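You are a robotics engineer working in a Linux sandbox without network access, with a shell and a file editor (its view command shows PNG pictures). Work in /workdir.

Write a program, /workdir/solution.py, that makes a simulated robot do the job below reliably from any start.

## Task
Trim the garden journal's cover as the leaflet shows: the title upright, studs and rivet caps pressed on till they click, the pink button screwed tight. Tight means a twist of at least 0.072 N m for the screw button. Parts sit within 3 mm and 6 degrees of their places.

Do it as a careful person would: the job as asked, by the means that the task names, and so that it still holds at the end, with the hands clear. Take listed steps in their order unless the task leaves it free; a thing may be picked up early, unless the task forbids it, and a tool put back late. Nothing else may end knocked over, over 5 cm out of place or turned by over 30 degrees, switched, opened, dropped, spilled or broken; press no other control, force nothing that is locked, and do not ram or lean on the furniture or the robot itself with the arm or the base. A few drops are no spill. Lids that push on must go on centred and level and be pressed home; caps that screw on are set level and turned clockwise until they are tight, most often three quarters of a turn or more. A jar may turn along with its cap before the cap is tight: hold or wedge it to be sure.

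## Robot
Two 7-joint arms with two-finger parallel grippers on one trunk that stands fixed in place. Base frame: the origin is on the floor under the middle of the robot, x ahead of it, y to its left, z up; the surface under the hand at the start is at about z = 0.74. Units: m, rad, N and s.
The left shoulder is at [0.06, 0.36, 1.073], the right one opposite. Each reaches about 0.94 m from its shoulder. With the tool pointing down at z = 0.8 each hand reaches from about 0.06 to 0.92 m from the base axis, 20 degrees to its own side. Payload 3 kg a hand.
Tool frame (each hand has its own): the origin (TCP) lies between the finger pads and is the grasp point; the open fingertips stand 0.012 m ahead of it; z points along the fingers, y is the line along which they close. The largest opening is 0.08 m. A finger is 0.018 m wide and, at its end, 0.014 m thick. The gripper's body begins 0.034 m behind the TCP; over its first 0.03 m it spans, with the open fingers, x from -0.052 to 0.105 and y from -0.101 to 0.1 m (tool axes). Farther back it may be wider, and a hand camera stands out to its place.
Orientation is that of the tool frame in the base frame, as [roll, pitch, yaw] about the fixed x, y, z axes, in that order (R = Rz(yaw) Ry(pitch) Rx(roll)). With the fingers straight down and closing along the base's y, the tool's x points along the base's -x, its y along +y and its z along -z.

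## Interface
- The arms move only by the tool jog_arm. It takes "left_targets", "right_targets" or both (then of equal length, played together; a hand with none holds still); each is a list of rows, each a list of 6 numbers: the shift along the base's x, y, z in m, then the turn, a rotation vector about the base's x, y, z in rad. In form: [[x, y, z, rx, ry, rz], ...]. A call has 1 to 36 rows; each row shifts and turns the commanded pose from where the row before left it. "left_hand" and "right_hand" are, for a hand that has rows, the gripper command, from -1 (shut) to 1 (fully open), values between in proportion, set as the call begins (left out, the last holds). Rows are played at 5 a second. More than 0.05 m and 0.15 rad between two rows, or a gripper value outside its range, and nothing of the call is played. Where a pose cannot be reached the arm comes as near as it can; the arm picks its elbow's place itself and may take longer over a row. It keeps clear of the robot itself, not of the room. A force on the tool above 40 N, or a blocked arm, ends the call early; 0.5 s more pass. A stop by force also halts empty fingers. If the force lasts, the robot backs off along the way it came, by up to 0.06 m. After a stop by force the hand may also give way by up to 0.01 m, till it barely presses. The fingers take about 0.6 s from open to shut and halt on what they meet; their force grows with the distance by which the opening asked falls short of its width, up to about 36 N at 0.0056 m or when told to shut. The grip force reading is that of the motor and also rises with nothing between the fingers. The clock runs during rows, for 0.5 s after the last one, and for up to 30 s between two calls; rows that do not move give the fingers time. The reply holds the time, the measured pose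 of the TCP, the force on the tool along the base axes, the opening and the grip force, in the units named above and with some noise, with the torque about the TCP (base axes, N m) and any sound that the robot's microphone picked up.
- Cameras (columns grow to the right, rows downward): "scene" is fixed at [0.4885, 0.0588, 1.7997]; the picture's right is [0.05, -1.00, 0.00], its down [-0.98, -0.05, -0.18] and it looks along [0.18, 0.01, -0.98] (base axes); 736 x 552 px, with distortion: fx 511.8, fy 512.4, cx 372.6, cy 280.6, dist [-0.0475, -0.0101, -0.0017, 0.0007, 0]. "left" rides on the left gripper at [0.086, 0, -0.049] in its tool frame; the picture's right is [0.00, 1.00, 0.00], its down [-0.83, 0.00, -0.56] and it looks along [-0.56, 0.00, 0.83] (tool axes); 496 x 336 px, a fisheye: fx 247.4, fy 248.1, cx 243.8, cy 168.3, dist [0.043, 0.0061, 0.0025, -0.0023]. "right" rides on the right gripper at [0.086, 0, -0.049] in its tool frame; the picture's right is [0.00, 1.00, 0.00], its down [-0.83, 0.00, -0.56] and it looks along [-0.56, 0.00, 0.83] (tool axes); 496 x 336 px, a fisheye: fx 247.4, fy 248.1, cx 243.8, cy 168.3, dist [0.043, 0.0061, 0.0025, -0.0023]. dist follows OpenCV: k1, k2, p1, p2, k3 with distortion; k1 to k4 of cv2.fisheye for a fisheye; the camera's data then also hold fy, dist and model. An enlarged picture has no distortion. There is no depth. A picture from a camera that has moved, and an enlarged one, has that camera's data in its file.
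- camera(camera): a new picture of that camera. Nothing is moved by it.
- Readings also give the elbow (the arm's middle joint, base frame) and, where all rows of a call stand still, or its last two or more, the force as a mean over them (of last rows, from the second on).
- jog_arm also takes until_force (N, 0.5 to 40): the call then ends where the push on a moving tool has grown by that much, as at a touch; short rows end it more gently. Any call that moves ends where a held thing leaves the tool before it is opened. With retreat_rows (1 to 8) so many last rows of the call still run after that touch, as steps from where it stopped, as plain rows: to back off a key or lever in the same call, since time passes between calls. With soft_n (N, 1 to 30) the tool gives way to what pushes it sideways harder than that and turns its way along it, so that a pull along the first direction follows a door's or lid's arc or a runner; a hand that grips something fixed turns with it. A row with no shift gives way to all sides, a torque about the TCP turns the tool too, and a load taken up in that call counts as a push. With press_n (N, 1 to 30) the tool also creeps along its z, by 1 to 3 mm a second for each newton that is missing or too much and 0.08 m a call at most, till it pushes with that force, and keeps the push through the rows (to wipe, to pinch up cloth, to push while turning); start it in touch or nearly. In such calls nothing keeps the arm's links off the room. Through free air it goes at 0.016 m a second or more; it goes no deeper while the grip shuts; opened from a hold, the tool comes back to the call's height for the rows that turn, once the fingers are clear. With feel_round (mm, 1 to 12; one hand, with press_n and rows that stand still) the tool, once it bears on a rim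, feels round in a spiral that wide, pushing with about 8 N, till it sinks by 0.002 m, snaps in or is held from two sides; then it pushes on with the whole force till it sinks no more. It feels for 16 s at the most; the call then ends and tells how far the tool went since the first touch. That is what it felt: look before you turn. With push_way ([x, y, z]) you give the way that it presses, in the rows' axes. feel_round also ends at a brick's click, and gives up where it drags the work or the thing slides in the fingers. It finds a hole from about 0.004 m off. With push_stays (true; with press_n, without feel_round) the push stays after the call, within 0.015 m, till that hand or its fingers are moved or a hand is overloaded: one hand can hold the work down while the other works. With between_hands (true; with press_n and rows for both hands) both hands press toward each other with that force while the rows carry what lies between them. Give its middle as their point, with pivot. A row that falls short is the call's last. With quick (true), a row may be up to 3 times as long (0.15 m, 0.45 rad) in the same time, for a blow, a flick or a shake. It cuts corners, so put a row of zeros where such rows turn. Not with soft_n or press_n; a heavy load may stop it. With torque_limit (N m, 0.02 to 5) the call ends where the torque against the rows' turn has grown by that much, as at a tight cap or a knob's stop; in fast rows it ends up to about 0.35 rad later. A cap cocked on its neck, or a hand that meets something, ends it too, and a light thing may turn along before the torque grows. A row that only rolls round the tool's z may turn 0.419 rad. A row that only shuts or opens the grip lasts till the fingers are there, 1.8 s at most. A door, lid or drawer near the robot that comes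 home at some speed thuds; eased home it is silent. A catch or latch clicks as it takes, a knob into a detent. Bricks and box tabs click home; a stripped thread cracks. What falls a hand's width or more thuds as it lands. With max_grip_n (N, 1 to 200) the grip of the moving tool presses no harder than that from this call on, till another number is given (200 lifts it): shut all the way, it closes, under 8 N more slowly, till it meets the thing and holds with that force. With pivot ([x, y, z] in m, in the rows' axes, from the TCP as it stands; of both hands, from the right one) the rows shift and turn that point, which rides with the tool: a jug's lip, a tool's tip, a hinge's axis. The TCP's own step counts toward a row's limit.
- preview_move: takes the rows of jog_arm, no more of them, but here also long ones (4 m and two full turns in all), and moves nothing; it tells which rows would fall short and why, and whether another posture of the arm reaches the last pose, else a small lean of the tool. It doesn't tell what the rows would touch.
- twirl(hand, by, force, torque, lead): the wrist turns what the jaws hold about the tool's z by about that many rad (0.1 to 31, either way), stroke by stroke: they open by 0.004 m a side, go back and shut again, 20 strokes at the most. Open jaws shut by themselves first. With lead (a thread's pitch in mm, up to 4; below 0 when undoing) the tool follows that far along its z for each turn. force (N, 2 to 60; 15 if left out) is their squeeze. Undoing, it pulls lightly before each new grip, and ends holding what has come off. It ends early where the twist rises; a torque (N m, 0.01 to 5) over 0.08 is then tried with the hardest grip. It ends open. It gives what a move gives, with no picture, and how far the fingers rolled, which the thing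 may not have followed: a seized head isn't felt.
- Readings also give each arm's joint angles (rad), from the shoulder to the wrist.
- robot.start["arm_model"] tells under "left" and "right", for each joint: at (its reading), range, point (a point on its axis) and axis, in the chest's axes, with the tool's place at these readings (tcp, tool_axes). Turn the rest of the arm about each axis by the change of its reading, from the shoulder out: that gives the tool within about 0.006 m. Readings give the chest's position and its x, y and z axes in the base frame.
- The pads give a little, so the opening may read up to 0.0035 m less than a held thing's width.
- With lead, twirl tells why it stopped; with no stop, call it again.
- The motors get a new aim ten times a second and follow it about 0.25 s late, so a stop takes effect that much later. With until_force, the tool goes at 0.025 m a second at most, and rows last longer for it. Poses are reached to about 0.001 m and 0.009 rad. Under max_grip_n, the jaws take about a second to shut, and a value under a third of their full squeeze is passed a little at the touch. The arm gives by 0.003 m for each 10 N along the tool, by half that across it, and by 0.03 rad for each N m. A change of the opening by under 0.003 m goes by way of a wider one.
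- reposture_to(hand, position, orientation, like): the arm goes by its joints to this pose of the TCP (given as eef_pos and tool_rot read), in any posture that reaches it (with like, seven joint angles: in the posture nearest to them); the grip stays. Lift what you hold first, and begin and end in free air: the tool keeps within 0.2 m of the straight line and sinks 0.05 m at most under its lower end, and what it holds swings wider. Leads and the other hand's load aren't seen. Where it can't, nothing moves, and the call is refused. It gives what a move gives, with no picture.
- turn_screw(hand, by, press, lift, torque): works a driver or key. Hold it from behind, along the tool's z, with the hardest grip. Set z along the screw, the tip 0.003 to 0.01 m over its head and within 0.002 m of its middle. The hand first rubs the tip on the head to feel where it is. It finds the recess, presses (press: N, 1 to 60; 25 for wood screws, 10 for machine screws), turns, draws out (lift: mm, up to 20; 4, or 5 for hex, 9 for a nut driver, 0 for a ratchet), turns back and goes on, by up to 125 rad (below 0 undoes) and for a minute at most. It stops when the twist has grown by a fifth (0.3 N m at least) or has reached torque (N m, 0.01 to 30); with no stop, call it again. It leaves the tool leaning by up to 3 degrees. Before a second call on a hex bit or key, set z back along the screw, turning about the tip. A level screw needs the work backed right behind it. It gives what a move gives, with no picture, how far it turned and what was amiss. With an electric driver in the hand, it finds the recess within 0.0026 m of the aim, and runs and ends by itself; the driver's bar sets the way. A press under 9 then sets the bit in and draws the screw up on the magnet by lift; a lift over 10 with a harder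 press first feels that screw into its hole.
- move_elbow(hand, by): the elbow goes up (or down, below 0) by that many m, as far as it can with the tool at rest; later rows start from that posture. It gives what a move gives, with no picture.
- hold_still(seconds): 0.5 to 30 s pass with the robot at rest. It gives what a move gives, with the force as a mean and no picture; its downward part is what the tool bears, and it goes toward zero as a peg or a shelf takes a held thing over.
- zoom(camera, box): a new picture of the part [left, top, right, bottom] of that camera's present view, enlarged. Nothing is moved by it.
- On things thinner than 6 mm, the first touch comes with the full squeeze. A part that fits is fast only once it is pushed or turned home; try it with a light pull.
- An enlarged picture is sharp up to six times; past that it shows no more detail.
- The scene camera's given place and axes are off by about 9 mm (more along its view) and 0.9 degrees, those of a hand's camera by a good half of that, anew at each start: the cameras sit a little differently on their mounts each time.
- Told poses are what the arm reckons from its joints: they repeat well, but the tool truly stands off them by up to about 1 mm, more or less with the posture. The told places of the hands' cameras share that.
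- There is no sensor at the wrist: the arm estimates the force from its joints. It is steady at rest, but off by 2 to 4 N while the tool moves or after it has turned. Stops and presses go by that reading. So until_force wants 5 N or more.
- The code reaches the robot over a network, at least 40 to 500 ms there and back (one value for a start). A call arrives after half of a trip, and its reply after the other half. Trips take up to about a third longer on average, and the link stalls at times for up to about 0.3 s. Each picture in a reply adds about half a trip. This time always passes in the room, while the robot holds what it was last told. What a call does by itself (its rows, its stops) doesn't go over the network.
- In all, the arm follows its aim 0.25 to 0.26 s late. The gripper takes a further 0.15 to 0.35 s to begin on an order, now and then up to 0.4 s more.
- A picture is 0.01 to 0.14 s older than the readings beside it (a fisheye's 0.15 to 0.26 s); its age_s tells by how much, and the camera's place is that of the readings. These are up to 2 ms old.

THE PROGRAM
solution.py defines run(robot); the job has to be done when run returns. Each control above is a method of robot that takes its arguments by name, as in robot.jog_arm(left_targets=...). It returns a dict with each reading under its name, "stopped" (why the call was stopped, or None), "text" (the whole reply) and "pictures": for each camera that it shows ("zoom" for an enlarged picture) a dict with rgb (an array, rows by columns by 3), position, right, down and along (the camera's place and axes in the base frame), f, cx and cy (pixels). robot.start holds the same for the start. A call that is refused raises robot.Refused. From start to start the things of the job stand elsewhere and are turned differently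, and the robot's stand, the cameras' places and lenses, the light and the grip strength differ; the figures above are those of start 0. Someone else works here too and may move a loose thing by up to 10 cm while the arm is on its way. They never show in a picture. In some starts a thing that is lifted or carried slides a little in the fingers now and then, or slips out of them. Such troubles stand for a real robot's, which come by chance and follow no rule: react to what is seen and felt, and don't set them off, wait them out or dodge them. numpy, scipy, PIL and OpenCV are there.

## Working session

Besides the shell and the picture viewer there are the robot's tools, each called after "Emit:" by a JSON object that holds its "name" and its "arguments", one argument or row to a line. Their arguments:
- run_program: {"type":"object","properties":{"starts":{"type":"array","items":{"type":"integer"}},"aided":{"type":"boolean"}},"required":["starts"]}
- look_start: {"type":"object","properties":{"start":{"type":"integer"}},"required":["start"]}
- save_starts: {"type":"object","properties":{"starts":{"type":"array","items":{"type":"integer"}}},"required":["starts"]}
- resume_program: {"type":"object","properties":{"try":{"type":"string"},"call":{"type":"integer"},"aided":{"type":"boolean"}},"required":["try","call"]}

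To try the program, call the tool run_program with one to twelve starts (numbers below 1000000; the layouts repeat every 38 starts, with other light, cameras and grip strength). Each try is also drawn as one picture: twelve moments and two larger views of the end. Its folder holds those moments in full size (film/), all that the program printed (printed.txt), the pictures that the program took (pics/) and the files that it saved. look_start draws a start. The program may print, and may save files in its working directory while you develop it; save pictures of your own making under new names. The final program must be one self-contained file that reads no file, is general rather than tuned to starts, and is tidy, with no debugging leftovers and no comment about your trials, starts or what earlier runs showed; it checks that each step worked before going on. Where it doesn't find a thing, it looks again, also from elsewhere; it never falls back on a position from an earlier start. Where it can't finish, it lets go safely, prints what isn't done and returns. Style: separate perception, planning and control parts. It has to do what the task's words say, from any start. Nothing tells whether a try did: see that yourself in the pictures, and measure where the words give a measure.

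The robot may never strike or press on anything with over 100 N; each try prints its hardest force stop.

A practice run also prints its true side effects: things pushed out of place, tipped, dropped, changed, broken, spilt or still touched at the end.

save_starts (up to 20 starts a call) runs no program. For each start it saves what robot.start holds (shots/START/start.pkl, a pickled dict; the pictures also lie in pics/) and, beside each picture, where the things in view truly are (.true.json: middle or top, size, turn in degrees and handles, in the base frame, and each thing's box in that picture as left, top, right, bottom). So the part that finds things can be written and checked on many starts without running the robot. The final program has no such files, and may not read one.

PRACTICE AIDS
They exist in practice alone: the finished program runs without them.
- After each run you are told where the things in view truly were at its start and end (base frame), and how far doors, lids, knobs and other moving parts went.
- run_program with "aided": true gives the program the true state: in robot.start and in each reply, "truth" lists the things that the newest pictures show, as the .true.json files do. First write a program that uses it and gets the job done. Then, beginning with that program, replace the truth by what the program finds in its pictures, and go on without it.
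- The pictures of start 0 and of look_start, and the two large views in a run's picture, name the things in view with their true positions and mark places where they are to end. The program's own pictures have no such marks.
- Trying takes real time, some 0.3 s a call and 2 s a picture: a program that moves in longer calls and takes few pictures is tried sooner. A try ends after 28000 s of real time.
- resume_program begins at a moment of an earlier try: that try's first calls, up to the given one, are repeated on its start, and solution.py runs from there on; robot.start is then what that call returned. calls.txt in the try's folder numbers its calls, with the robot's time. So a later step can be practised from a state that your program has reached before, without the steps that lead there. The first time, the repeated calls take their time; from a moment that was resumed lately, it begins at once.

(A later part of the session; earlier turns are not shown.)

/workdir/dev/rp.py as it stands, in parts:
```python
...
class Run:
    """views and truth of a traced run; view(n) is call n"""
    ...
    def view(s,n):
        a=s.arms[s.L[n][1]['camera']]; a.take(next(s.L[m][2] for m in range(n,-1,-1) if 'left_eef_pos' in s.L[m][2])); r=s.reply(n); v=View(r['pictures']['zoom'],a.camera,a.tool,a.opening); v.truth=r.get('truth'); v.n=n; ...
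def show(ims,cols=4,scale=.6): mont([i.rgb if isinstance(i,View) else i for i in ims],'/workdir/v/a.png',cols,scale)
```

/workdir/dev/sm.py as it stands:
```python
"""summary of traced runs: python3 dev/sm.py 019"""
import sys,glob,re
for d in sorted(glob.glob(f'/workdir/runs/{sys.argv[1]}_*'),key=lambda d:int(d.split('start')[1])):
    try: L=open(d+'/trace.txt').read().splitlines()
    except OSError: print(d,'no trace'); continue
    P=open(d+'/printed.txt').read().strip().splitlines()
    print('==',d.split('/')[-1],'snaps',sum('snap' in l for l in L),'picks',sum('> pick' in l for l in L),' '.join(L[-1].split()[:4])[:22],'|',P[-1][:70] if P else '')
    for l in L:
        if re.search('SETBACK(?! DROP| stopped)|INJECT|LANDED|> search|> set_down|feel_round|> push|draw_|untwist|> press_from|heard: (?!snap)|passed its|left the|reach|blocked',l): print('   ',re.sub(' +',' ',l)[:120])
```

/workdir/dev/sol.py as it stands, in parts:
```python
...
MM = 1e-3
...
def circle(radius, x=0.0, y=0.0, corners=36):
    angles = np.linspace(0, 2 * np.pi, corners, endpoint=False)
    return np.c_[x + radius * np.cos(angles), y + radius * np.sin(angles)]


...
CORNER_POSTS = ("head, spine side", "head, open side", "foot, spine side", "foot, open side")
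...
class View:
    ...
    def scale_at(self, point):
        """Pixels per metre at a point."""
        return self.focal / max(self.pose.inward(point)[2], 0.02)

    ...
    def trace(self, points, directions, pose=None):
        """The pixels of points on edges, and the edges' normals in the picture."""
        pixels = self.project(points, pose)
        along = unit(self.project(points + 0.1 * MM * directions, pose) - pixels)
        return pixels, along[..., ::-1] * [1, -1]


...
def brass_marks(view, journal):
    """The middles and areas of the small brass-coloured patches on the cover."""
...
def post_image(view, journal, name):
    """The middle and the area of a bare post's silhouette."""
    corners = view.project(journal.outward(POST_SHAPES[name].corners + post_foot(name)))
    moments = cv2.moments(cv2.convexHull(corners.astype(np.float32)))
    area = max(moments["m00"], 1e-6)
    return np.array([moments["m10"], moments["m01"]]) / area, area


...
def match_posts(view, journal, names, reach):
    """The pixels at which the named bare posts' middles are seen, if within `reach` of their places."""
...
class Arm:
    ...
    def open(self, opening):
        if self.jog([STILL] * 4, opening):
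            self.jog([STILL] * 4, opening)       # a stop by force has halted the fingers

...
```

Emit:
{"name": "run_program", "arguments": {
  "starts": [88,89,90,91,92,93,94,95,117,120,115,116]
}}

```text
start 88: the program ran to its end; ended at 905 s after 372 calls; force stops 0; side effects: none; picture: runs/032_start88/film.png
truly, at the start (base frame, m): title card middle [0.662, 0.298, 0.758], turned -53.0 degrees; label frame middle [0.61, 0.258, 0.759], turned -53.0 degrees; lace rosette middle [0.532, 0.243, 0.759], turned -53.0 degrees; copper bezel middle [0.582, 0.177, 0.76], turned -53.0 degrees; key charm middle [0.738, -0.268, 0.759], turned -114.0 degrees; corner stud middle [0.666, -0.174, 0.746], turned -97.0 degrees; corner stud middle [0.597, -0.322, 0.746], turned 130.0 degrees; corner stud middle [0.653, -0.428, 0.746], turned -125.0 degrees; corner stud middle [0.832, -0.074, 0.746], turned 150.0 degrees; rivet cap middle [0.577, -0.242, 0.745], turned 63.0 degrees; rivet cap middle [0.5, -0.114, 0.745], turned 128.0 degrees; rivet cap middle [0.723, -0.17, 0.745], turned -87.0 degrees; screw button middle [0.484, -0.035, 0.748], turned -171.0 degrees; charm rest middle [0.738, -0.268, 0.751], turned -114.0 degrees; peg board middle [0.604, 0.254, 0.751], turned -53.0 degrees; garden journal middle [0.69, 0.0, 0.774], turned -90.0 degrees
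truly, at the end (base frame, m): title card middle [0.74, -0.004, 0.783], turned -90.0 degrees; label frame middle [0.74, -0.005, 0.787], turned -90.0 degrees; lace rosette middle [0.681, -0.004, 0.784], turned -30.0 degrees; copper bezel middle [0.681, -0.004, 0.789], turned -72.0 degrees; key charm middle [0.628, -0.007, 0.784], turned -90.0 degrees; corner stud middle [0.607, 0.049, 0.788], turned -77.0 degrees; corner stud middle [0.775, -0.059, 0.788], turned 179.0 degrees; corner stud middle [0.607, -0.059, 0.788], turned -95.0 degrees; corner stud middle [0.775, 0.049, 0.788], turned -138.0 degrees; rivet cap middle [0.74, -0.04, 0.795], turned 74.0 degrees; rivet cap middle [0.74, 0.03, 0.795], turned 147.0 degrees; rivet cap middle [0.628, 0.019, 0.792], turned -68.0 degrees; screw button middle [0.681, -0.005, 0.8], turned 171.0 degrees
The cover is trimmed.

start 89: the program ran to its end; ended at 983 s after 384 calls; force stops 0; side effects: none; picture: runs/032_start89/film.png
truly, at the start (base frame, m): title card middle [0.729, 0.445, 0.758], turned -83.0 degrees; label frame middle [0.664, 0.437, 0.759], turned -83.0 degrees; lace rosette middle [0.589, 0.464, 0.759], turned -83.0 degrees; copper bezel middle [0.599, 0.381, 0.76], turned -83.0 degrees; key charm middle [0.704, -0.126, 0.759], turned -70.0 degrees; corner stud middle [0.689, -0.214, 0.746], turned 111.0 degrees; corner stud middle [0.437, 0.054, 0.746], turned -46.0 degrees; corner stud middle [0.464, 0.21, 0.746], turned 5.0 degrees; corner stud middle [0.584, 0.002, 0.746], turned -151.0 degrees; rivet cap middle [0.546, -0.258, 0.745], turned -45.0 degrees; rivet cap middle [0.694, 0.007, 0.745], turned 39.0 degrees; rivet cap middle [0.883, -0.086, 0.745], turned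 -179.0 degrees; screw button middle [0.761, -0.041, 0.748], turned 136.0 degrees; peg board middle [0.657, 0.436, 0.751], turned -83.0 degrees; charm rest middle [0.704, -0.126, 0.751], turned -70.0 degrees; garden journal middle [0.69, 0.15, 0.774], turned -90.0 degrees
truly, at the end (base frame, m): title card middle [0.74, 0.146, 0.783], turned -90.0 degrees; label frame middle [0.74, 0.146, 0.787], turned -90.0 degrees; lace rosette middle [0.681, 0.146, 0.784], turned -60.0 degrees; copper bezel middle [0.681, 0.146, 0.789], turned -103.0 degrees; key charm middle [0.628, 0.144, 0.784], turned -90.0 degrees; corner stud middle [0.607, 0.091, 0.788], turned 143.0 degrees; corner stud middle [0.775, 0.091, 0.788], turned -35.0 degrees; corner stud middle [0.775, 0.199, 0.788], turned -24.0 degrees; corner stud middle [0.607, 0.199, 0.788], turned -132.0 degrees; rivet cap middle [0.628, 0.169, 0.792], turned 4.0 degrees; rivet cap middle [0.74, 0.11, 0.795], turned 39.0 degrees; rivet cap middle [0.74, 0.18, 0.795], turned 100.0 degrees; screw button middle [0.681, 0.145, 0.8], turned 100.0 degrees; peg board middle [0.657, 0.436, 0.751], turned -83.0 degrees
Setback: stopped in row 14 (left hand): the held thing left the tool; the commanded pose is now the measured one.
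The cover is trimmed.

start 90: the program ran to its end; ended at 904 s after 370 calls; force stops 0; side effects: none; picture: runs/032_start90/film.png
truly, at the start (base frame, m): title card middle [0.76, 0.363, 0.758], turned -87.0 degrees; label frame middle [0.695, 0.36, 0.759], turned -87.0 degrees; lace rosette middle [0.621, 0.392, 0.759], turned -87.0 degrees; copper bezel middle [0.625, 0.309, 0.76], turned -87.0 degrees; key charm middle [0.693, -0.019, 0.759], turned -67.0 degrees; corner stud middle [0.481, 0.143, 0.746], turned -163.0 degrees; corner stud middle [0.508, 0.04, 0.746], turned -130.0 degrees; corner stud middle [0.606, -0.031, 0.746], turned 86.0 degrees; corner stud middle [0.634, -0.179, 0.746], turned -28.0 degrees; rivet cap middle [0.55, 0.057, 0.745], turned 83.0 degrees; rivet cap middle [0.587, -0.267, 0.745], turned 28.0 degrees; rivet cap middle [0.739, -0.128, 0.745], turned 16.0 degrees; screw button middle [0.571, -0.084, 0.748], turned -139.0 degrees; peg board middle [0.687, 0.36, 0.751], turned -87.0 degrees; charm rest middle [0.693, -0.018, 0.751], turned -67.0 degrees; garden journal middle [0.69, 0.15, 0.774], turned -90.0 degrees
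truly, at the end (base frame, m): title card middle [0.74, 0.146, 0.783], turned -90.0 degrees; label frame middle [0.739, 0.146, 0.787], turned -90.0 degrees; lace rosette middle [0.681, 0.147, 0.784], turned -90.0 degrees; copper bezel middle [0.681, 0.147, 0.789], turned -98.0 degrees; key charm middle [0.627, 0.145, 0.784], turned -89.0 degrees; corner stud middle [0.774, 0.201, 0.788], turned 165.0 degrees; corner stud middle [0.774, 0.093, 0.788], turned -120.0 degrees; corner stud middle [0.606, 0.2, 0.788], turned 107.0 degrees; corner stud middle [0.606, 0.092, 0.788], turned -8.0 degrees; rivet cap middle [0.739, 0.182, 0.795], turned 134.0 degrees; rivet cap middle [0.627, 0.17, 0.792], turned 58.0 degrees; rivet cap middle [0.739, 0.112, 0.795], turned -4.0 degrees; screw button middle [0.68, 0.147, 0.8], turned -123.0 degrees; peg board middle [0.688, 0.36, 0.751], turned -88.0 degrees
The cover is trimmed.

start 91: the program ran to its end; ended at 1048 s after 377 calls; force stops 0; side effects: none; picture: runs/032_start91/film.png
truly, at the start (base frame, m): title card middle [0.811, 0.348, 0.758], turned -76.0 degrees; label frame middle [0.748, 0.332, 0.759], turned -76.0 degrees; lace rosette middle [0.669, 0.348, 0.759], turned -76.0 degrees; copper bezel middle [0.69, 0.268, 0.76], turned -76.0 degrees; key charm middle [0.788, -0.146, 0.759], turned -116.0 degrees; corner stud middle [0.886, -0.043, 0.746], turned 37.0 degrees; corner stud middle [0.858, -0.171, 0.746], turned -37.0 degrees; corner stud middle [0.633, -0.316, 0.746], turned 51.0 degrees; corner stud middle [0.61, -0.047, 0.746], turned 167.0 degrees; rivet cap middle [0.561, -0.03, 0.745], turned -42.0 degrees; rivet cap middle [0.843, -0.014, 0.745], turned 123.0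 degrees; rivet cap middle [0.681, -0.302, 0.745], turned 34.0 degrees; screw button middle [0.692, -0.027, 0.748], turned -120.0 degrees; peg board middle [0.74, 0.33, 0.751], turned -76.0 degrees; charm rest middle [0.788, -0.145, 0.751], turned -116.0 degrees; garden journal middle [0.74, 0.1, 0.774], turned -90.0 degrees
truly, at the end (base frame, m): title card middle [0.79, 0.097, 0.783], turned -90.0 degrees; label frame middle [0.79, 0.097, 0.787], turned -90.0 degrees; lace rosette middle [0.731, 0.097, 0.784], turned -60.0 degrees; copper bezel middle [0.731, 0.097, 0.789], turned -86.0 degrees; key charm middle [0.678, 0.095, 0.784], turned -91.0 degrees; corner stud middle [0.825, 0.151, 0.788], turned -44.0 degrees; corner stud middle [0.657, 0.151, 0.788], turned 33.0 degrees; corner stud middle [0.657, 0.043, 0.788], turned 80.0 degrees; corner stud middle [0.825, 0.043, 0.788], turned -143.0 degrees; rivet cap middle [0.79, 0.132, 0.795], turned -26.0 degrees; rivet cap middle [0.79, 0.062, 0.795], turned 132.0 degrees; rivet cap middle [0.678, 0.121, 0.792], turned 71.0 degrees; screw button middle [0.731, 0.097, 0.8], turned -127.0 degrees
The cover is trimmed.

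start 92: the program ran to its end; ended at 997 s after 356 calls; force stops 0; side effects: none; picture: runs/032_start92/film.png
truly, at the start (base frame, m): title card middle [0.672, 0.29, 0.758], turned -94.0 degrees; label frame middle [0.607, 0.295, 0.759], turned -94.0 degrees; lace rosette middle [0.537, 0.334, 0.759], turned -94.0 degrees; copper bezel middle [0.532, 0.251, 0.76], turned -94.0 degrees; key charm middle [0.748, -0.176, 0.759], turned -119.0 degrees; corner stud middle [0.437, -0.108, 0.746], turned 161.0 degrees; corner stud middle [0.694, -0.091, 0.746], turned -117.0 degrees; corner stud middle [0.788, -0.088, 0.746], turned 31.0 degrees; corner stud middle [0.787, -0.354, 0.746], turned -116.0 degrees; rivet cap middle [0.678, -0.375, 0.745], turned -64.0 degrees; rivet cap middle [0.487, -0.247, 0.745], turned -141.0 degrees; rivet cap middle [0.486, -0.001, 0.745], turned 137.0 degrees; screw button middle [0.547, -0.157, 0.748], turned 137.0 degrees; peg board middle [0.599, 0.295, 0.751], turned -94.0 degrees; charm rest middle [0.748, -0.175, 0.751], turned -119.0 degrees; garden journal middle [0.69, 0.05, 0.774], turned -90.0 degrees
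truly, at the end (base frame, m): title card middle [0.74, 0.046, 0.783], turned -90.0 degrees; label frame middle [0.74, 0.045, 0.787], turned -90.0 degrees; lace rosette middle [0.681, 0.046, 0.784], turned -92.0 degrees; copper bezel middle [0.681, 0.045, 0.789], turned -105.0 degrees; key charm middle [0.628, 0.043, 0.784], turned -90.0 degrees; corner stud middle [0.607, 0.1, 0.788], turned 161.0 degrees; corner stud middle [0.775, 0.1, 0.788], turned -146.0 degrees; corner stud middle [0.775, -0.008, 0.788], turned -28.0 degrees; corner stud middle [0.607, -0.008, 0.788], turned -86.0 degrees; rivet cap middle [0.74, 0.011, 0.795], turned -33.0 degrees; rivet cap middle [0.628, 0.07, 0.792], turned -120.0 degrees; rivet cap middle [0.74, 0.081, 0.795], turned 157.0 degrees; screw button middle [0.681, 0.046, 0.8], turned 136.0 degrees; peg board middle [0.599, 0.295, 0.751], turned -94.0 degrees
The cover is trimmed.

start 93: the program ran to its end; ended at 980 s after 393 calls; force stops 0; side effects: none; picture: runs/032_start93/film.png
truly, at the start (base frame, m): title card middle [0.771, 0.285, 0.758], turned -88.0 degrees; label frame middle [0.706, 0.283, 0.759], turned -88.0 degrees; lace rosette middle [0.633, 0.316, 0.759], turned -88.0 degrees; copper bezel middle [0.636, 0.233, 0.76], turned -88.0 degrees; key charm middle [0.81, -0.171, 0.759], turned -113.0 degrees; corner stud middle [0.876, 0.185, 0.746], turned 122.0 degrees; corner stud middle [0.528, 0.082, 0.746], turned -166.0 degrees; corner stud middle [0.586, -0.251, 0.746], turned -86.0 degrees; corner stud middle [0.761, -0.318, 0.746], turned 170.0 degrees; rivet cap middle [0.591, 0.102, 0.745], turned -52.0 degrees; rivet cap middle [0.679, -0.221, 0.745], turned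 -83.0 degrees; rivet cap middle [0.599, -0.161, 0.745], turned 78.0 degrees; screw button middle [0.885, -0.193, 0.748], turned 140.0 degrees; charm rest middle [0.81, -0.17, 0.751], turned -113.0 degrees; garden journal middle [0.74, 0.05, 0.774], turned -90.0 degrees; peg board middle [0.699, 0.283, 0.751], turned -88.0 degrees
truly, at the end (base frame, m): title card middle [0.789, 0.045, 0.783], turned -90.0 degrees; label frame middle [0.789, 0.045, 0.787], turned -90.0 degrees; lace rosette middle [0.73, 0.045, 0.784], turned -60.0 degrees; copper bezel middle [0.73, 0.045, 0.789], turned -130.0 degrees; key charm middle [0.677, 0.044, 0.784], turned -90.0 degrees; corner stud middle [0.824, 0.099, 0.788], turned -58.0 degrees; corner stud middle [0.824, -0.009, 0.788], turned -66.0 degrees; corner stud middle [0.656, 0.1, 0.788], turned -66.0 degrees; corner stud middle [0.656, -0.008, 0.788], turned -159.0 degrees; rivet cap middle [0.789, 0.01, 0.795], turned -39.0 degrees; rivet cap middle [0.677, 0.07, 0.792], turned -63.0 degrees; rivet cap middle [0.789, 0.08, 0.795], turned 93.0 degrees; screw button middle [0.73, 0.045, 0.8], turned 79.0 degrees
Setback: the part did not come up with the fingers.
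The cover is trimmed.

start 94: the program ran to its end; ended at 971 s after 393 calls; force stops 0; side effects: none; picture: runs/032_start94/film.png
truly, at the start (base frame, m): title card middle [0.637, 0.348, 0.758], turned -58.0 degrees; label frame middle [0.582, 0.313, 0.759], turned -58.0 degrees; lace rosette middle [0.502, 0.305, 0.759], turned -58.0 degrees; copper bezel middle [0.546, 0.234, 0.76], turned -58.0 degrees; key charm middle [0.81, -0.09, 0.759], turned -117.0 degrees; corner stud middle [0.746, -0.215, 0.746], turned -14.0 degrees; corner stud middle [0.646, -0.156, 0.746], turned -45.0 degrees; corner stud middle [0.473, -0.14, 0.746], turned -55.0 degrees; corner stud middle [0.819, -0.274, 0.746], turned -130.0 degrees; rivet cap middle [0.563, -0.113, 0.745], turned -162.0 degrees; rivet cap middle [0.728, -0.135, 0.745], turned 85.0 degrees; rivet cap middle [0.906, -0.167, 0.745], turned -55.0 degrees; screw button middle [0.546, -0.044, 0.748], turned -154.0 degrees; peg board middle [0.576, 0.309, 0.751], turned -58.0 degrees; garden journal middle [0.69, 0.05, 0.774], turned -90.0 degrees
truly, at the end (base frame, m): title card middle [0.739, 0.047, 0.783], turned -90.0 degrees; label frame middle [0.739, 0.046, 0.787], turned -90.0 degrees; lace rosette middle [0.681, 0.046, 0.784], turned -30.0 degrees; copper bezel middle [0.68, 0.047, 0.789], turned -69.0 degrees; key charm middle [0.627, 0.044, 0.784], turned -90.0 degrees; corner stud middle [0.606, 0.1, 0.788], turned 25.0 degrees; corner stud middle [0.775, -0.007, 0.788], turned -94.0 degrees; corner stud middle [0.774, 0.101, 0.788], turned -56.0 degrees; corner stud middle [0.607, -0.008, 0.788], turned -100.0 degrees; rivet cap middle [0.627, 0.07, 0.792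], turned -153.0 degrees; rivet cap middle [0.74, 0.012, 0.795], turned 95.0 degrees; rivet cap middle [0.739, 0.082, 0.795], turned -145.0 degrees; screw button middle [0.68, 0.046, 0.8], turned -137.0 degrees; peg board middle [0.576, 0.309, 0.751], turned -58.0 degrees
Setback: the part did not come up with the fingers.
The cover is trimmed.

start 95: the program ran to its end; ended at 821 s after 342 calls; force stops 0; side effects: none; picture: runs/032_start95/film.png
truly, at the start (base frame, m): title card middle [0.767, 0.333, 0.758], turned -118.0 degrees; label frame middle [0.71, 0.364, 0.759], turned -118.0 degrees; lace rosette middle [0.663, 0.429, 0.759], turned -118.0 degrees; copper bezel middle [0.624, 0.356, 0.76], turned -118.0 degrees; key charm middle [0.77, -0.064, 0.759], turned -69.0 degrees; corner stud middle [0.544, 0.327, 0.746], turned -42.0 degrees; corner stud middle [0.481, -0.097, 0.746], turned -88.0 degrees; corner stud middle [0.549, -0.034, 0.746], turned -143.0 degrees; corner stud middle [0.607, -0.054, 0.746], turned -68.0 degrees; rivet cap middle [0.652, -0.041, 0.745], turned 30.0 degrees; rivet cap middle [0.515, 0.207, 0.745], turned 67.0 degrees; rivet cap middle [0.61, -0.251, 0.745], turned 67.0 degrees; screw button middle [0.709, -0.085, 0.748], turned 175.0 degrees; peg board middle [0.703, 0.368, 0.751], turned -118.0 degrees; garden journal middle [0.69, 0.1, 0.774], turned -90.0 degrees; charm rest middle [0.77, -0.063, 0.751], turned -69.0 degrees
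truly, at the end (base frame, m): title card middle [0.74, 0.095, 0.783], turned -89.0 degrees; label frame middle [0.74, 0.095, 0.787], turned -90.0 degrees; lace rosette middle [0.681, 0.095, 0.784], turned -120.0 degrees; copper bezel middle [0.681, 0.095, 0.789], turned -140.0 degrees; key charm middle [0.628, 0.093, 0.784], turned -90.0 degrees; corner stud middle [0.775, 0.042, 0.788], turned -52.0 degrees; corner stud middle [0.607, 0.041, 0.788], turned -88.0 degrees; corner stud middle [0.775, 0.15, 0.788], turned -162.0 degrees; corner stud middle [0.607, 0.149, 0.788], turned -57.0 degrees; rivet cap middle [0.74, 0.06, 0.795], turned 41.0 degrees; rivet cap middle [0.74, 0.13, 0.795], turned 67.0 degrees; rivet cap middle [0.628, 0.119, 0.792], turned 98.0 degrees; screw button middle [0.681, 0.095, 0.8], turned 177.0 degrees
The cover is trimmed.

start 117: the program ran to its end; ended at 1313 s after 473 calls; force stops 0; side effects: none; picture: runs/032_start117/film.png
truly, at the start (base frame, m): title card middle [0.855, 0.315, 0.758], turned -86.0 degrees; label frame middle [0.79, 0.31, 0.759], turned -86.0 degrees; lace rosette middle [0.716, 0.341, 0.759], turned -86.0 degrees; copper bezel middle [0.722, 0.258, 0.76], turned -86.0 degrees; key charm middle [0.755, -0.185, 0.759], turned -91.0 degrees; corner stud middle [0.507, -0.101, 0.746], turned -120.0 degrees; corner stud middle [0.852, -0.3, 0.746], turned -59.0 degrees; corner stud middle [0.539, 0.053, 0.746], turned 44.0 degrees; corner stud middle [0.773, -0.1, 0.746], turned 78.0 degrees; rivet cap middle [0.869, -0.068, 0.745], turned -56.0 degrees; rivet cap middle [0.686, -0.106, 0.745], turned 19.0 degrees; rivet cap middle [0.814, -0.116, 0.745], turned -165.0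 degrees; screw button middle [0.884, 0.044, 0.748], turned -69.0 degrees; charm rest middle [0.755, -0.184, 0.751], turned -91.0 degrees; garden journal middle [0.74, 0.1, 0.774], turned -90.0 degrees; peg board middle [0.783, 0.31, 0.751], turned -86.0 degrees
truly, at the end (base frame, m): title card middle [0.79, 0.096, 0.783], turned -90.0 degrees; label frame middle [0.79, 0.096, 0.787], turned 90.0 degrees; lace rosette middle [0.731, 0.096, 0.784], turned -60.0 degrees; copper bezel middle [0.731, 0.096, 0.789], turned -107.0 degrees; key charm middle [0.678, 0.095, 0.784], turned -90.0 degrees; corner stud middle [0.657, 0.15, 0.788], turned -90.0 degrees; corner stud middle [0.657, 0.042, 0.788], turned 12.0 degrees; corner stud middle [0.825, 0.042, 0.788], turned 95.0 degrees; corner stud middle [0.825, 0.15, 0.788], turned 159.0 degrees; rivet cap middle [0.79, 0.061, 0.795], turned -158.0 degrees; rivet cap middle [0.79, 0.131, 0.795], turned 40.0 degrees; rivet cap middle [0.678, 0.12, 0.792], turned -107.0 degrees; screw button middle [0.731, 0.096, 0.8], turned -43.0 degrees
Setback: the part did not come up with the fingers.
The cover is trimmed.

start 120: the program ran to its end; ended at 1060 s after 389 calls; force stops 0; side effects: none; picture: runs/032_start120/film.png
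truly, at the start (base frame, m): title card middle [0.864, 0.434, 0.758], turned -82.0 degrees; label frame middle [0.8, 0.424, 0.759], turned -82.0 degrees; lace rosette middle [0.724, 0.449, 0.759], turned -82.0 degrees; copper bezel middle [0.736, 0.367, 0.76], turned -82.0 degrees; key charm middle [0.691, -0.009, 0.759], turned -61.0 degrees; corner stud middle [0.7, -0.107, 0.746], turned 79.0 degrees; corner stud middle [0.801, 0.031, 0.746], turned 47.0 degrees; corner stud middle [0.504, -0.075, 0.746], turned -29.0 degrees; corner stud middle [0.815, -0.218, 0.746], turned 44.0 degrees; rivet cap middle [0.675, 0.075, 0.745], turned 14.0 degrees; rivet cap middle [0.697, -0.222, 0.745], turned 171.0 degrees; rivet cap middle [0.635, -0.126, 0.745], turned 76.0 degrees; screw button middle [0.597, 0.017, 0.748], turned 92.0 degrees; charm rest middle [0.691, -0.008, 0.751], turned -61.0 degrees; garden journal middle [0.74, 0.2, 0.774], turned -90.0 degrees; peg board middle [0.793, 0.423, 0.751], turned -82.0 degrees
truly, at the end (base frame, m): title card middle [0.789, 0.197, 0.783], turned -90.0 degrees; label frame middle [0.789, 0.196, 0.787], turned -90.0 degrees; lace rosette middle [0.73, 0.197, 0.784], turned -60.0 degrees; copper bezel middle [0.73, 0.196, 0.789], turned -103.0 degrees; key charm middle [0.677, 0.195, 0.784], turned -90.0 degrees; corner stud middle [0.656, 0.251, 0.788], turned 59.0 degrees; corner stud middle [0.824, 0.143, 0.788], turned 86.0 degrees; corner stud middle [0.824, 0.251, 0.788], turned 51.0 degrees; corner stud middle [0.656, 0.143, 0.788], turned 73.0 degrees; rivet cap middle [0.789, 0.232, 0.795], turned 22.0 degrees; rivet cap middle [0.789, 0.162, 0.795], turned -160.0 degrees; rivet cap middle [0.677,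 0.221, 0.792], turned 105.0 degrees; screw button middle [0.73, 0.197, 0.8], turned 100.0 degrees
Setback: the hand met something beside the part.
The cover is trimmed.

start 115: the program ran to its end; ended at 1018 s after 413 calls; force stops 0; side effects: none; picture: runs/032_start115/film.png
truly, at the start (base frame, m): title card middle [0.672, 0.376, 0.758], turned -103.0 degrees; label frame middle [0.609, 0.391, 0.759], turned -103.0 degrees; lace rosette middle [0.547, 0.441, 0.759], turned -103.0 degrees; copper bezel middle [0.528, 0.36, 0.76], turned -103.0 degrees; key charm middle [0.655, -0.092, 0.759], turned -74.0 degrees; corner stud middle [0.48, -0.112, 0.746], turned 54.0 degrees; corner stud middle [0.765, -0.15, 0.746], turned -96.0 degrees; corner stud middle [0.566, -0.123, 0.746], turned 151.0 degrees; corner stud middle [0.773, -0.035, 0.746], turned -141.0 degrees; rivet cap middle [0.728, -0.001, 0.745], turned -157.0 degrees; rivet cap middle [0.825, -0.032, 0.745], turned 20.0 degrees; rivet cap middle [0.489, 0.177, 0.745], turned 102.0 degrees; screw button middle [0.655, 0.021, 0.748], turned 40.0 degrees; charm rest middle [0.655, -0.091, 0.751], turned -74.0 degrees; peg board middle [0.602, 0.392, 0.751], turned -103.0 degrees; garden journal middle [0.69, 0.15, 0.774], turned -90.0 degrees
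truly, at the end (base frame, m): title card middle [0.738, 0.147, 0.783], turned -90.0 degrees; label frame middle [0.739, 0.146, 0.787], turned -90.0 degrees; lace rosette middle [0.68, 0.146, 0.784], turned -90.0 degrees; copper bezel middle [0.679, 0.146, 0.789], turned -112.0 degrees; key charm middle [0.627, 0.145, 0.784], turned -90.0 degrees; corner stud middle [0.606, 0.2, 0.788], turned 86.0 degrees; corner stud middle [0.606, 0.092, 0.788], turned -67.0 degrees; corner stud middle [0.774, 0.092, 0.788], turned 178.0 degrees; corner stud middle [0.774, 0.2, 0.788], turned 149.0 degrees; rivet cap middle [0.627, 0.17, 0.792], turned -148.0 degrees; rivet cap middle [0.739, 0.181, 0.795], turned 35.0 degrees; rivet cap middle [0.739, 0.111, 0.795], turned 111.0 degrees; screw button middle [0.68, 0.146, 0.8], turned 41.0 degrees; peg board middle [0.602, 0.392, 0.751], turned -103.0 degrees
Setback: stopped in row 13 (left hand): the held thing left the tool; the commanded pose is now the measured one.
Setback: the part did not come up with the fingers.
The cover is trimmed.

start 116: the program ran to its end; ended at 917 s after 383 calls; force stops 0; side effects: none; picture: runs/032_start116/film.png
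truly, at the start (base frame, m): title card middle [0.774, 0.358, 0.758], turned -95.0 degrees; label frame middle [0.709, 0.364, 0.759], turned -95.0 degrees; lace rosette middle [0.641, 0.406, 0.759], turned -95.0 degrees; copper bezel middle [0.633, 0.323, 0.76], turned -95.0 degrees; key charm middle [0.767, -0.151, 0.759], turned -125.0 degrees; corner stud middle [0.87, -0.183, 0.746], turned 80.0 degrees; corner stud middle [0.504, 0.131, 0.746], turned -72.0 degrees; corner stud middle [0.544, -0.154, 0.746], turned 107.0 degrees; corner stud middle [0.531, 0.011, 0.746], turned 47.0 degrees; rivet cap middle [0.845, 0.097, 0.745], turned -171.0 degrees; rivet cap middle [0.613, -0.097, 0.745], turned -28.0 degrees; rivet cap middle [0.476, -0.073, 0.745], turned -22.0 degrees; screw button middle [0.672, -0.116, 0.748], turned 38.0 degrees; charm rest middle [0.768, -0.15, 0.751], turned -125.0 degrees; peg board middle [0.702, 0.365, 0.751], turned -95.0 degrees; garden journal middle [0.69, 0.1, 0.774], turned -90.0 degrees
truly, at the end (base frame, m): title card middle [0.74, 0.095, 0.783], turned -91.0 degrees; label frame middle [0.74, 0.096, 0.787], turned -90.0 degrees; lace rosette middle [0.681, 0.096, 0.784], turned -90.0 degrees; copper bezel middle [0.68, 0.096, 0.789], turned -115.0 degrees; key charm middle [0.627, 0.095, 0.784], turned -91.0 degrees; corner stud middle [0.606, 0.15, 0.788], turned 150.0 degrees; corner stud middle [0.774, 0.042, 0.788], turned -91.0 degrees; corner stud middle [0.606, 0.042, 0.788], turned 117.0 degrees; corner stud middle [0.774, 0.15, 0.788], turned 47.0 degrees; rivet cap middle [0.739, 0.131, 0.795], turned 149.0 degrees; rivet cap middle [0.739, 0.061, 0.795], turned -16.0 degrees; rivet cap middle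 [0.627, 0.12, 0.792], turned -2.0 degrees; screw button middle [0.68, 0.096, 0.8], turned 39.0 degrees
The cover is trimmed.
```

```bash
cd /workdir; python3 dev/sm.py 032; ls runs/032_start88 | head -20
```

```text
== 032_start88 snaps 7 picks 14 372 905 cpu 107.232251 | The cover is trimmed.
     45 117 > set_down []
== 032_start89 snaps 7 picks 15 384 982 cpu 108.119494 | The cover is trimmed.
     46 130 > set_down []
    203 458 ! stopped in row 14 (left hand): the held thing left the tool; the commanded pose is now the measured one
    203 458 SETBACK stopped in row 14 (left hand): the held thing left the tool; the commanded pose is now the measured one
    206 460 > search [lace rosette]
== 032_start90 snaps 7 picks 13 370 904 cpu 102.300807 | The cover is trimmed.
    162 352 untwist [right] -> None @[ 379.7 -530.3 1022.2] F[-1.4, -1.3, 1.2] 
== 032_start91 snaps 7 picks 15 377 1048 cpu 131.78561 | The cover is trimmed.
     45 135 > set_down []
     60 179 > set_down []
    138 356 untwist [right] -> None @[ 379.1 -529.3 1023.6] F[4.9, -0.4, -2.7] 
== 032_start92 snaps 7 picks 13 356 997 cpu 104.767834 | The cover is trimmed.
    189 471 press [left 10] {'feel_round': 3} -> None @[681.5 46.9 794.1] F[-10.8, 2.8, 9.1] 
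== 032_start93 snaps 7 picks 15 393 980 cpu 137.458503 | The cover is trimmed.
     45 126 > set_down []
    229 470 SETBACK the part did not come up with the fingers
    232 473 > search [copper bezel]
    366 918 untwist [left] -> None @[ 379.3 530.4 1022.8] F[-0.5, -0.7, 0.5] 
== 032_start94 snaps 7 picks 15 393 971 cpu 125.779815 | The cover is trimmed.
     44 123 > set_down []
    233 492 untwist [left] -> None @[ 378.6 530.4 1022.4] F[-2.6, -4.3, 1.4] 
    316 826 SETBACK the part did not come up with the fingers
== 032_start95 snaps 7 picks 13 342 821 cpu 91.8563342 | The cover is trimmed.
== 032_start115 snaps 7 picks 16 413 1018 cpu 117.67709 | The cover is trimmed.
     44 128 > set_down []
    139 314 ! stopped in row 13 (left hand): the held thing left the tool; the commanded pose is now the measured one
    139 314 SETBACK stopped in row 13 (left hand): the held thing left the tool; the commanded pose is now the measured one
    142 317 > search [rivet cap]
    344 875 SETBACK the part did not come up with the fingers
== 032_start116 snaps 7 picks 15 383 917 cpu 107.351154 | The cover is trimmed.
     45 117 > set_down []
     62 164 > set_down []
    335 829 press [left 10] {'feel_round': 3} -> stopped in row 8 (left hand): it sank and bears again, or is held from two 
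    380 909 press [left 10] {'feel_round': 3} -> stopped in row 8 (left hand): it sank and bears again, or is held from two 
== 032_start117 snaps 7 picks 18 473 1312 cpu 196.35055 | The cover is trimmed.
     44 131 > set_down []
     55 170 > push_into_reach [<button P[884.1 44.1 741.9] y0.0 t0.0 s0.94>]
     84 276 > set_down []
     91 302 untwist [left] -> None @[ 380.1 530. 1022.5] F[2.1, -1.8, -0.1] 
    101 328 > set_down []
    108 349 untwist [right] -> None @[ 379.7 -530.3 1022.9] F[-0.3, 1.6, 3.7] 
    146 429 SETBACK the part did not come up with the fingers
    149 432 > search [label frame]
    420 1186 > set_down []
== 032_start120 snaps 7 picks 15 389 1060 cpu 125.03176 | The cover is trimmed.
    111 291 > set_down []
    365 1003 SETBACK the hand met something beside the part
calls.txt
film
film.png
log.pkl
pics
printed.txt
solution.py
trace.txt
```

```bash
cd /workdir; f(){ echo "== $1"; awk -v a=$2 -v b=$3 '$1>=a && $1<=b' runs/032_start$1/trace.txt | grep -vE "> use|changed by" | sed 's/  */ /g' | cut -c1-140; }; f 92 178 197; f 116 326 337; f 116 371 381; f 120 358 374; f 120 100 112
```

```text
== 92
180 438 feel_to [left 0.7642 0.005] -> 0.0006986 @[537.2 333.7 763.5] F[-0.1, -0.7, 1.5] 
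182 442 feel_to [left 0.7775 0.004] -> 0.0004 @[536.5 333.8 777.9] F[-0.7, 0.1, -3.1] 
182 442 > line_up [lace rosette (screw) <grip c1.2 P[680.2 46.4 795.3] y150.1 t179.9 o64>]
184 446 journal P[680.5 46.2 782.6] y-0.0 t0.0 4
186 448 measure_in_hand -> P[ 0.3 -0. 6.2] y120.1 t179.6 
188 452 feel_to [left 0.7956] -> 0.009328 @[681.1 45.7 804.9] F[-0.3, 2.0, -3.6] 
189 471 ! the left tool went since the first touch: [0.0002, 0.0009, 0.0]
189 471 press [left 10] {'feel_round': 3} -> None @[681.5 46.9 794.1] F[-10.8, 2.8, 9.1] 
190 471 measure_in_hand -> P[ 0.3 -0.1 6.2] y120.0 t179.6 
196 482 measure -> <rosette P[681. 46.9 782.1] y-91.8 t0.5 s0.95> 
196 482 > examine [<bezel P[530.9 250.8 757.3] y0.0 t0.0 s0.77> -1.047]
== 116
327 816 feel_to [left 0.768 0.004] -> 0.0001 @[678. -38.5 767.9] F[0.1, 0.1, -0.5] 
327 816 > line_up [corner stud (foot, spine side) <grip c0.0 P[605.1 150.2 796.4] y110.2 t179.9 o30>]
329 818 journal P[679.5 96. 782.2] y0.3 t0.0 1
331 820 measure_in_hand -> P[ 0.6 -0. 14.1] y101.0 t178.9 
334 825 feel_to [left 0.7963] -> 0.004505 @[605.6 148.3 800.8] F[0.0, 0.2, 0.6] 
335 829 ! the left tool went since the first touch: [-0.0009, 0.0032, -0.0048]
335 829 ! heard: snap
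335 829 ! stopped in row 8 (left hand): it sank and bears again, or is held from two sides; the commanded pose is now the measured one
335 829 press [left 10] {'feel_round': 3} -> stopped in row 8 (left hand): it sank and bears again, or is held from two sides; the comm @[60
337 833 > examine [<stud P[530.8 8.9 740.2] y-0.0 t0.0 s0.49> -1.745]
== 116
372 895 feel_to [left 0.7685 0.004] -> 0.0003 @[502.3 131.7 768.2] F[-0.2, -0.1, -0.5] 
372 895 > line_up [corner stud (head, open side) <grip c0.4 P[773.4 43.7 797.3] y110.5 t179.9 o30>]
374 898 journal P[678.8 95.5 782.2] y0.3 t0.0 1
377 901 measure_in_hand -> P[ 0. 0. 14.7] y131.0 t179.8 
379 905 feel_to [left 0.797] -> 0.003744 @[773.9 41.1 800.7] F[-0.4, 0.5, 4.8] 
380 909 ! the left tool went since the first touch: [-0.0006, 0.0012, -0.005]
380 909 ! heard: snap
380 909 ! stopped in row 8 (left hand): it sank and bears again, or is held from two sides; the commanded pose is now the measured one
380 909 press [left 10] {'feel_round': 3} -> stopped in row 8 (left hand): it sank and bears again, or is held from two sides; the comm @[77
== 120
362 991 measure -> <stud P[801.1 31.6 740.1] y0.2 t1.9 s0.77> 
362 991 > pick [<grip c2.4 P[799.3 32.5 755.8] y150.0 t170.0 o34>]
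365 1003 feel_to [left 0.7558 0.005] -> 0.001591 @[799.4 32.3 757.4] F[-0.7, 1.9, 0.1] 
365 1003 SETBACK the hand met something beside the part
367 1009 feel_to [left 0.8385 0.005] -> 0.0002728 @[799.3 32.4 838.8] F[0.7, 0.2, 0.0] 
368 1009 > examine [<stud P[800.6 31.9 740.5] y-0.0 t0.0 s0.74> -1.048]
373 1019 measure -> <stud P[801.1 31.6 739.7] y-1.0 t2.3 s0.66> 
373 1019 > pick [<grip c2.7 P[800.8 32.6 754.7] y120.0 t175.0 o34>]
== 120
100 240 measure -> <charm P[677.4 220.3 782. ] y-89.9 t0.4 s0.80> 
101 258 > examine [<cap P[ 696.9 -221.3 740.1] y0.0 t0.0 s0.55> 1.047]
106 268 measure -> <cap P[ 697.2 -221.4 739.5] y-0.4 t7.2 s0.92> 
106 268 > pick [<grip c5.0 P[ 697.2 -220.7 753.8] y-120.0 t180.0 o26>]
109 287 feel_to [right 0.7538 0.005] -> 0.0004364 @[ 697.4 -220.3 754.2] F[0.9, -2.0, 1.2] 
111 291 feel_to [right 0.768 0.004] -> 0.0004 @[ 697.1 -220.3 767.6] F[0.4, 0.1, -2.4] 
111 291 > set_down []
```

View /workdir/runs/032_start92/film.png

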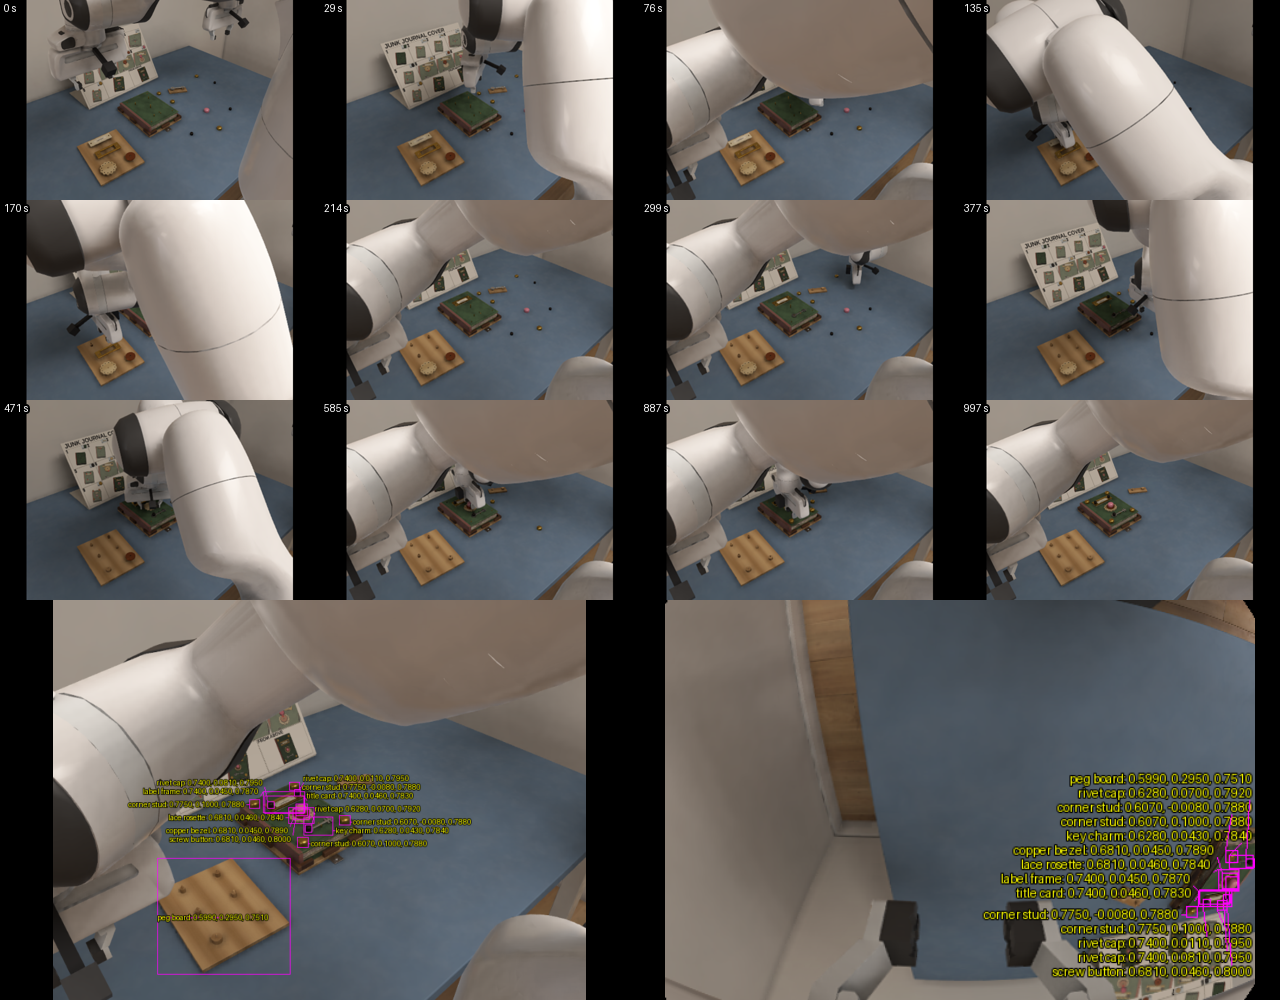

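```bash
cd /workdir; for s in 116 88 93 120; do echo $s; grep -E "journal P|calibrate" runs/032_start$s/trace.txt | sed 's/  */ /g; s/journal P//; s/t0.0//' | awk '{$2="";printf "%s |",$0}'; echo; done; cd dev; cat > w1.py <<'EOF'
from rp import *
r=Run('032_start116'); 
L=[l.split() for l in open(r.dir+'/trace.txt') if 'journal P' in l]
z=[int(l[0]) for l in L][-4:]
j=r.job.journals[r.arms['left']]
ims=[]
for n in z:
    v=r.view(n); im=v.rgb.copy(); m,a=brass_marks(v,j)
    seen=match_posts(v,j,CORNER_POSTS,4*MM)
    for name in CORNER_POSTS:
        p,ar=post_image(v,j,name); cv2.circle(im,tuple(p.astype(int)),9,(255,0,255),1)
        d=np.linalg.norm(m-p,axis=1); i=d.argmin()
        print(n,name,np.round((m[i]-p)/v.scale_at(j.at)*1e3,1),round(a[i]/ar,2),round(ar),name in seen)
    ims.append(im)
show(ims,4,.75)
EOF
python3 w1.py
```

```text
116
17  calibrate -> P[679.4 96.5 782. ] y0.1 |34  calibrate -> P[679.9 96.1 782.1] y-0.0 |79  [678.7 97.1 781.9] y0.1 7 |102  [679. 97. 781.9] y0.1 6 |126  [679.5 96.2 782.1] y-0.0 2 |153  [678.7 97. 782. ] y0.2 3 |173  [678.9 96.6 782.1] y0.2 4 |193  [678.5 96.4 782.1] y0.2 2 |215  [679.2 96.6 782.4] y0.1 3 |240  [679.2 96.9 782.2] y0.2 3 |265  [679.7 96.2 782.2] y0.1 4 |308  [679.6 95.4 782.1] y0.1 2 |329  [679.5 96. 782.2] y0.3 1 |351  [678.8 97. 782.2] y0.4 1 |374  [678.8 95.5 782.2] y0.3 1 |
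88
17  calibrate -> P[679.8 -4.1 781.8] y0.1 |34  calibrate -> P[679.7 -3.6 783. ] y0.0 |63  [679.6 -4.5 781.8] y0.1 5 |85  [679.6 -4.3 782. ] y0.1 4 |111  [680.3 -4.2 783. ] y0.1 2 |137  [679.9 -4. 783. ] y0.0 2 |156  [680.5 -3.9 783.2] y0.2 4 |182  [680.4 -4.5 781.8] y0.0 2 |203  [680.7 -3.9 782.1] y0.0 4 |228  [679.9 -4.2 782.1] y0.1 3 |250  [680.7 -3.7 783.3] y0.0 3 |294  [680.5 -4.4 783.3] y0.2 2 |317  [680.6 -4.9 783.5] y0.0 2 |340  [680.7 -4.7 783.5] y0.0 1 |363  [680.1 -5. 782.1] y0.1 1 |
93
17  calibrate -> P[730.5 46.2 783.3] y0.1 |34  calibrate -> P[729.9 46.1 782.8] y0.1 |62  [730.1 46.1 782.9] y0.0 6 |85  [730.2 45.8 783.1] y0.0 5 |110  [730.6 46. 782.9] y0.2 3 |134  [730.4 46. 783. ] y0.2 4 |154  [730.5 46.1 783.1] y-0.2 2 |181  [730.7 46. 783.1] y-0.1 3 |204  [731.1 46. 783.3] y0.0 4 |251  [730.9 45.8 783.4] y0.0 2 |274  [730.7 45.8 783.1] y0.1 3 |315  [730.3 45.2 783. ] y0.1 2 |335  [731.1 45.5 783. ] y0.1 1 |357  [730.7 45.2 783.5] y-0.1 2 |380  [730.3 45.3 783.1] y0.1 1 |
120
17  calibrate -> P[730. 196.4 782.3] y-0.1 |34  calibrate -> P[729.5 197.2 782.4] y0.1 |47  [730. 196.8 782.2] y-0.1 5 |70  [729.9 196.5 782.1] y-0.1 5 |91  [729.9 196.6 782.3] y-0.1 6 |130  [729.9 196.9 782.3] y0.0 2 |152  [730.4 196.4 782.7] y-0.1 3 |180  [730.4 196.7 782.5] y-0.2 2 |207  [730.6 196. 782.6] y-0.0 3 |234  [730.6 196.1 782.6] y-0.1 3 |260  [730.7 195.9 782.6] y-0.1 3 |303  [728.7 198.2 782.4] y-0.0 1 |325  [729.7 196.7 782.5] y0.0 1 |349  [729. 197.2 782.5] y-0.1 2 |380  [729.6 197. 782.5] y-0.1 1 |
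308 head, spine side [-0.6 -0.5] 1.41 37 True
308 head, open side [ 28.4 -27.1] 0.06 82 False
308 foot, spine side [-15.    7.4] 7.75 38 False
308 foot, open side [-0.5 -0.9] 1.26 68 True
329 head, spine side [-59.1  20. ] 60.7 60 False
329 head, open side [0.3 0.3] 0.96 30 False
329 foot, spine side [-0.4  0.9] 1.29 60 True
329 foot, open side [ 37. -26.] 71.58 36 False
351 head, spine side [-1.3 -0.6] 1.29 60 True
351 head, open side [-0.9 -0.3] 1.34 35 False
351 foot, spine side [37.7 25.3] 2.95 71 False
351 foot, open side [-1.9  1.4] 17.94 34 False
374 head, spine side [0.  3.3] 16.41 219 False
374 head, open side [-0.4  0.4] 1.35 60 True
374 foot, spine side [149.5 164.2] 11.95 1543 False
374 foot, open side [ 69.7 -27.3] 100.22 184 False
```

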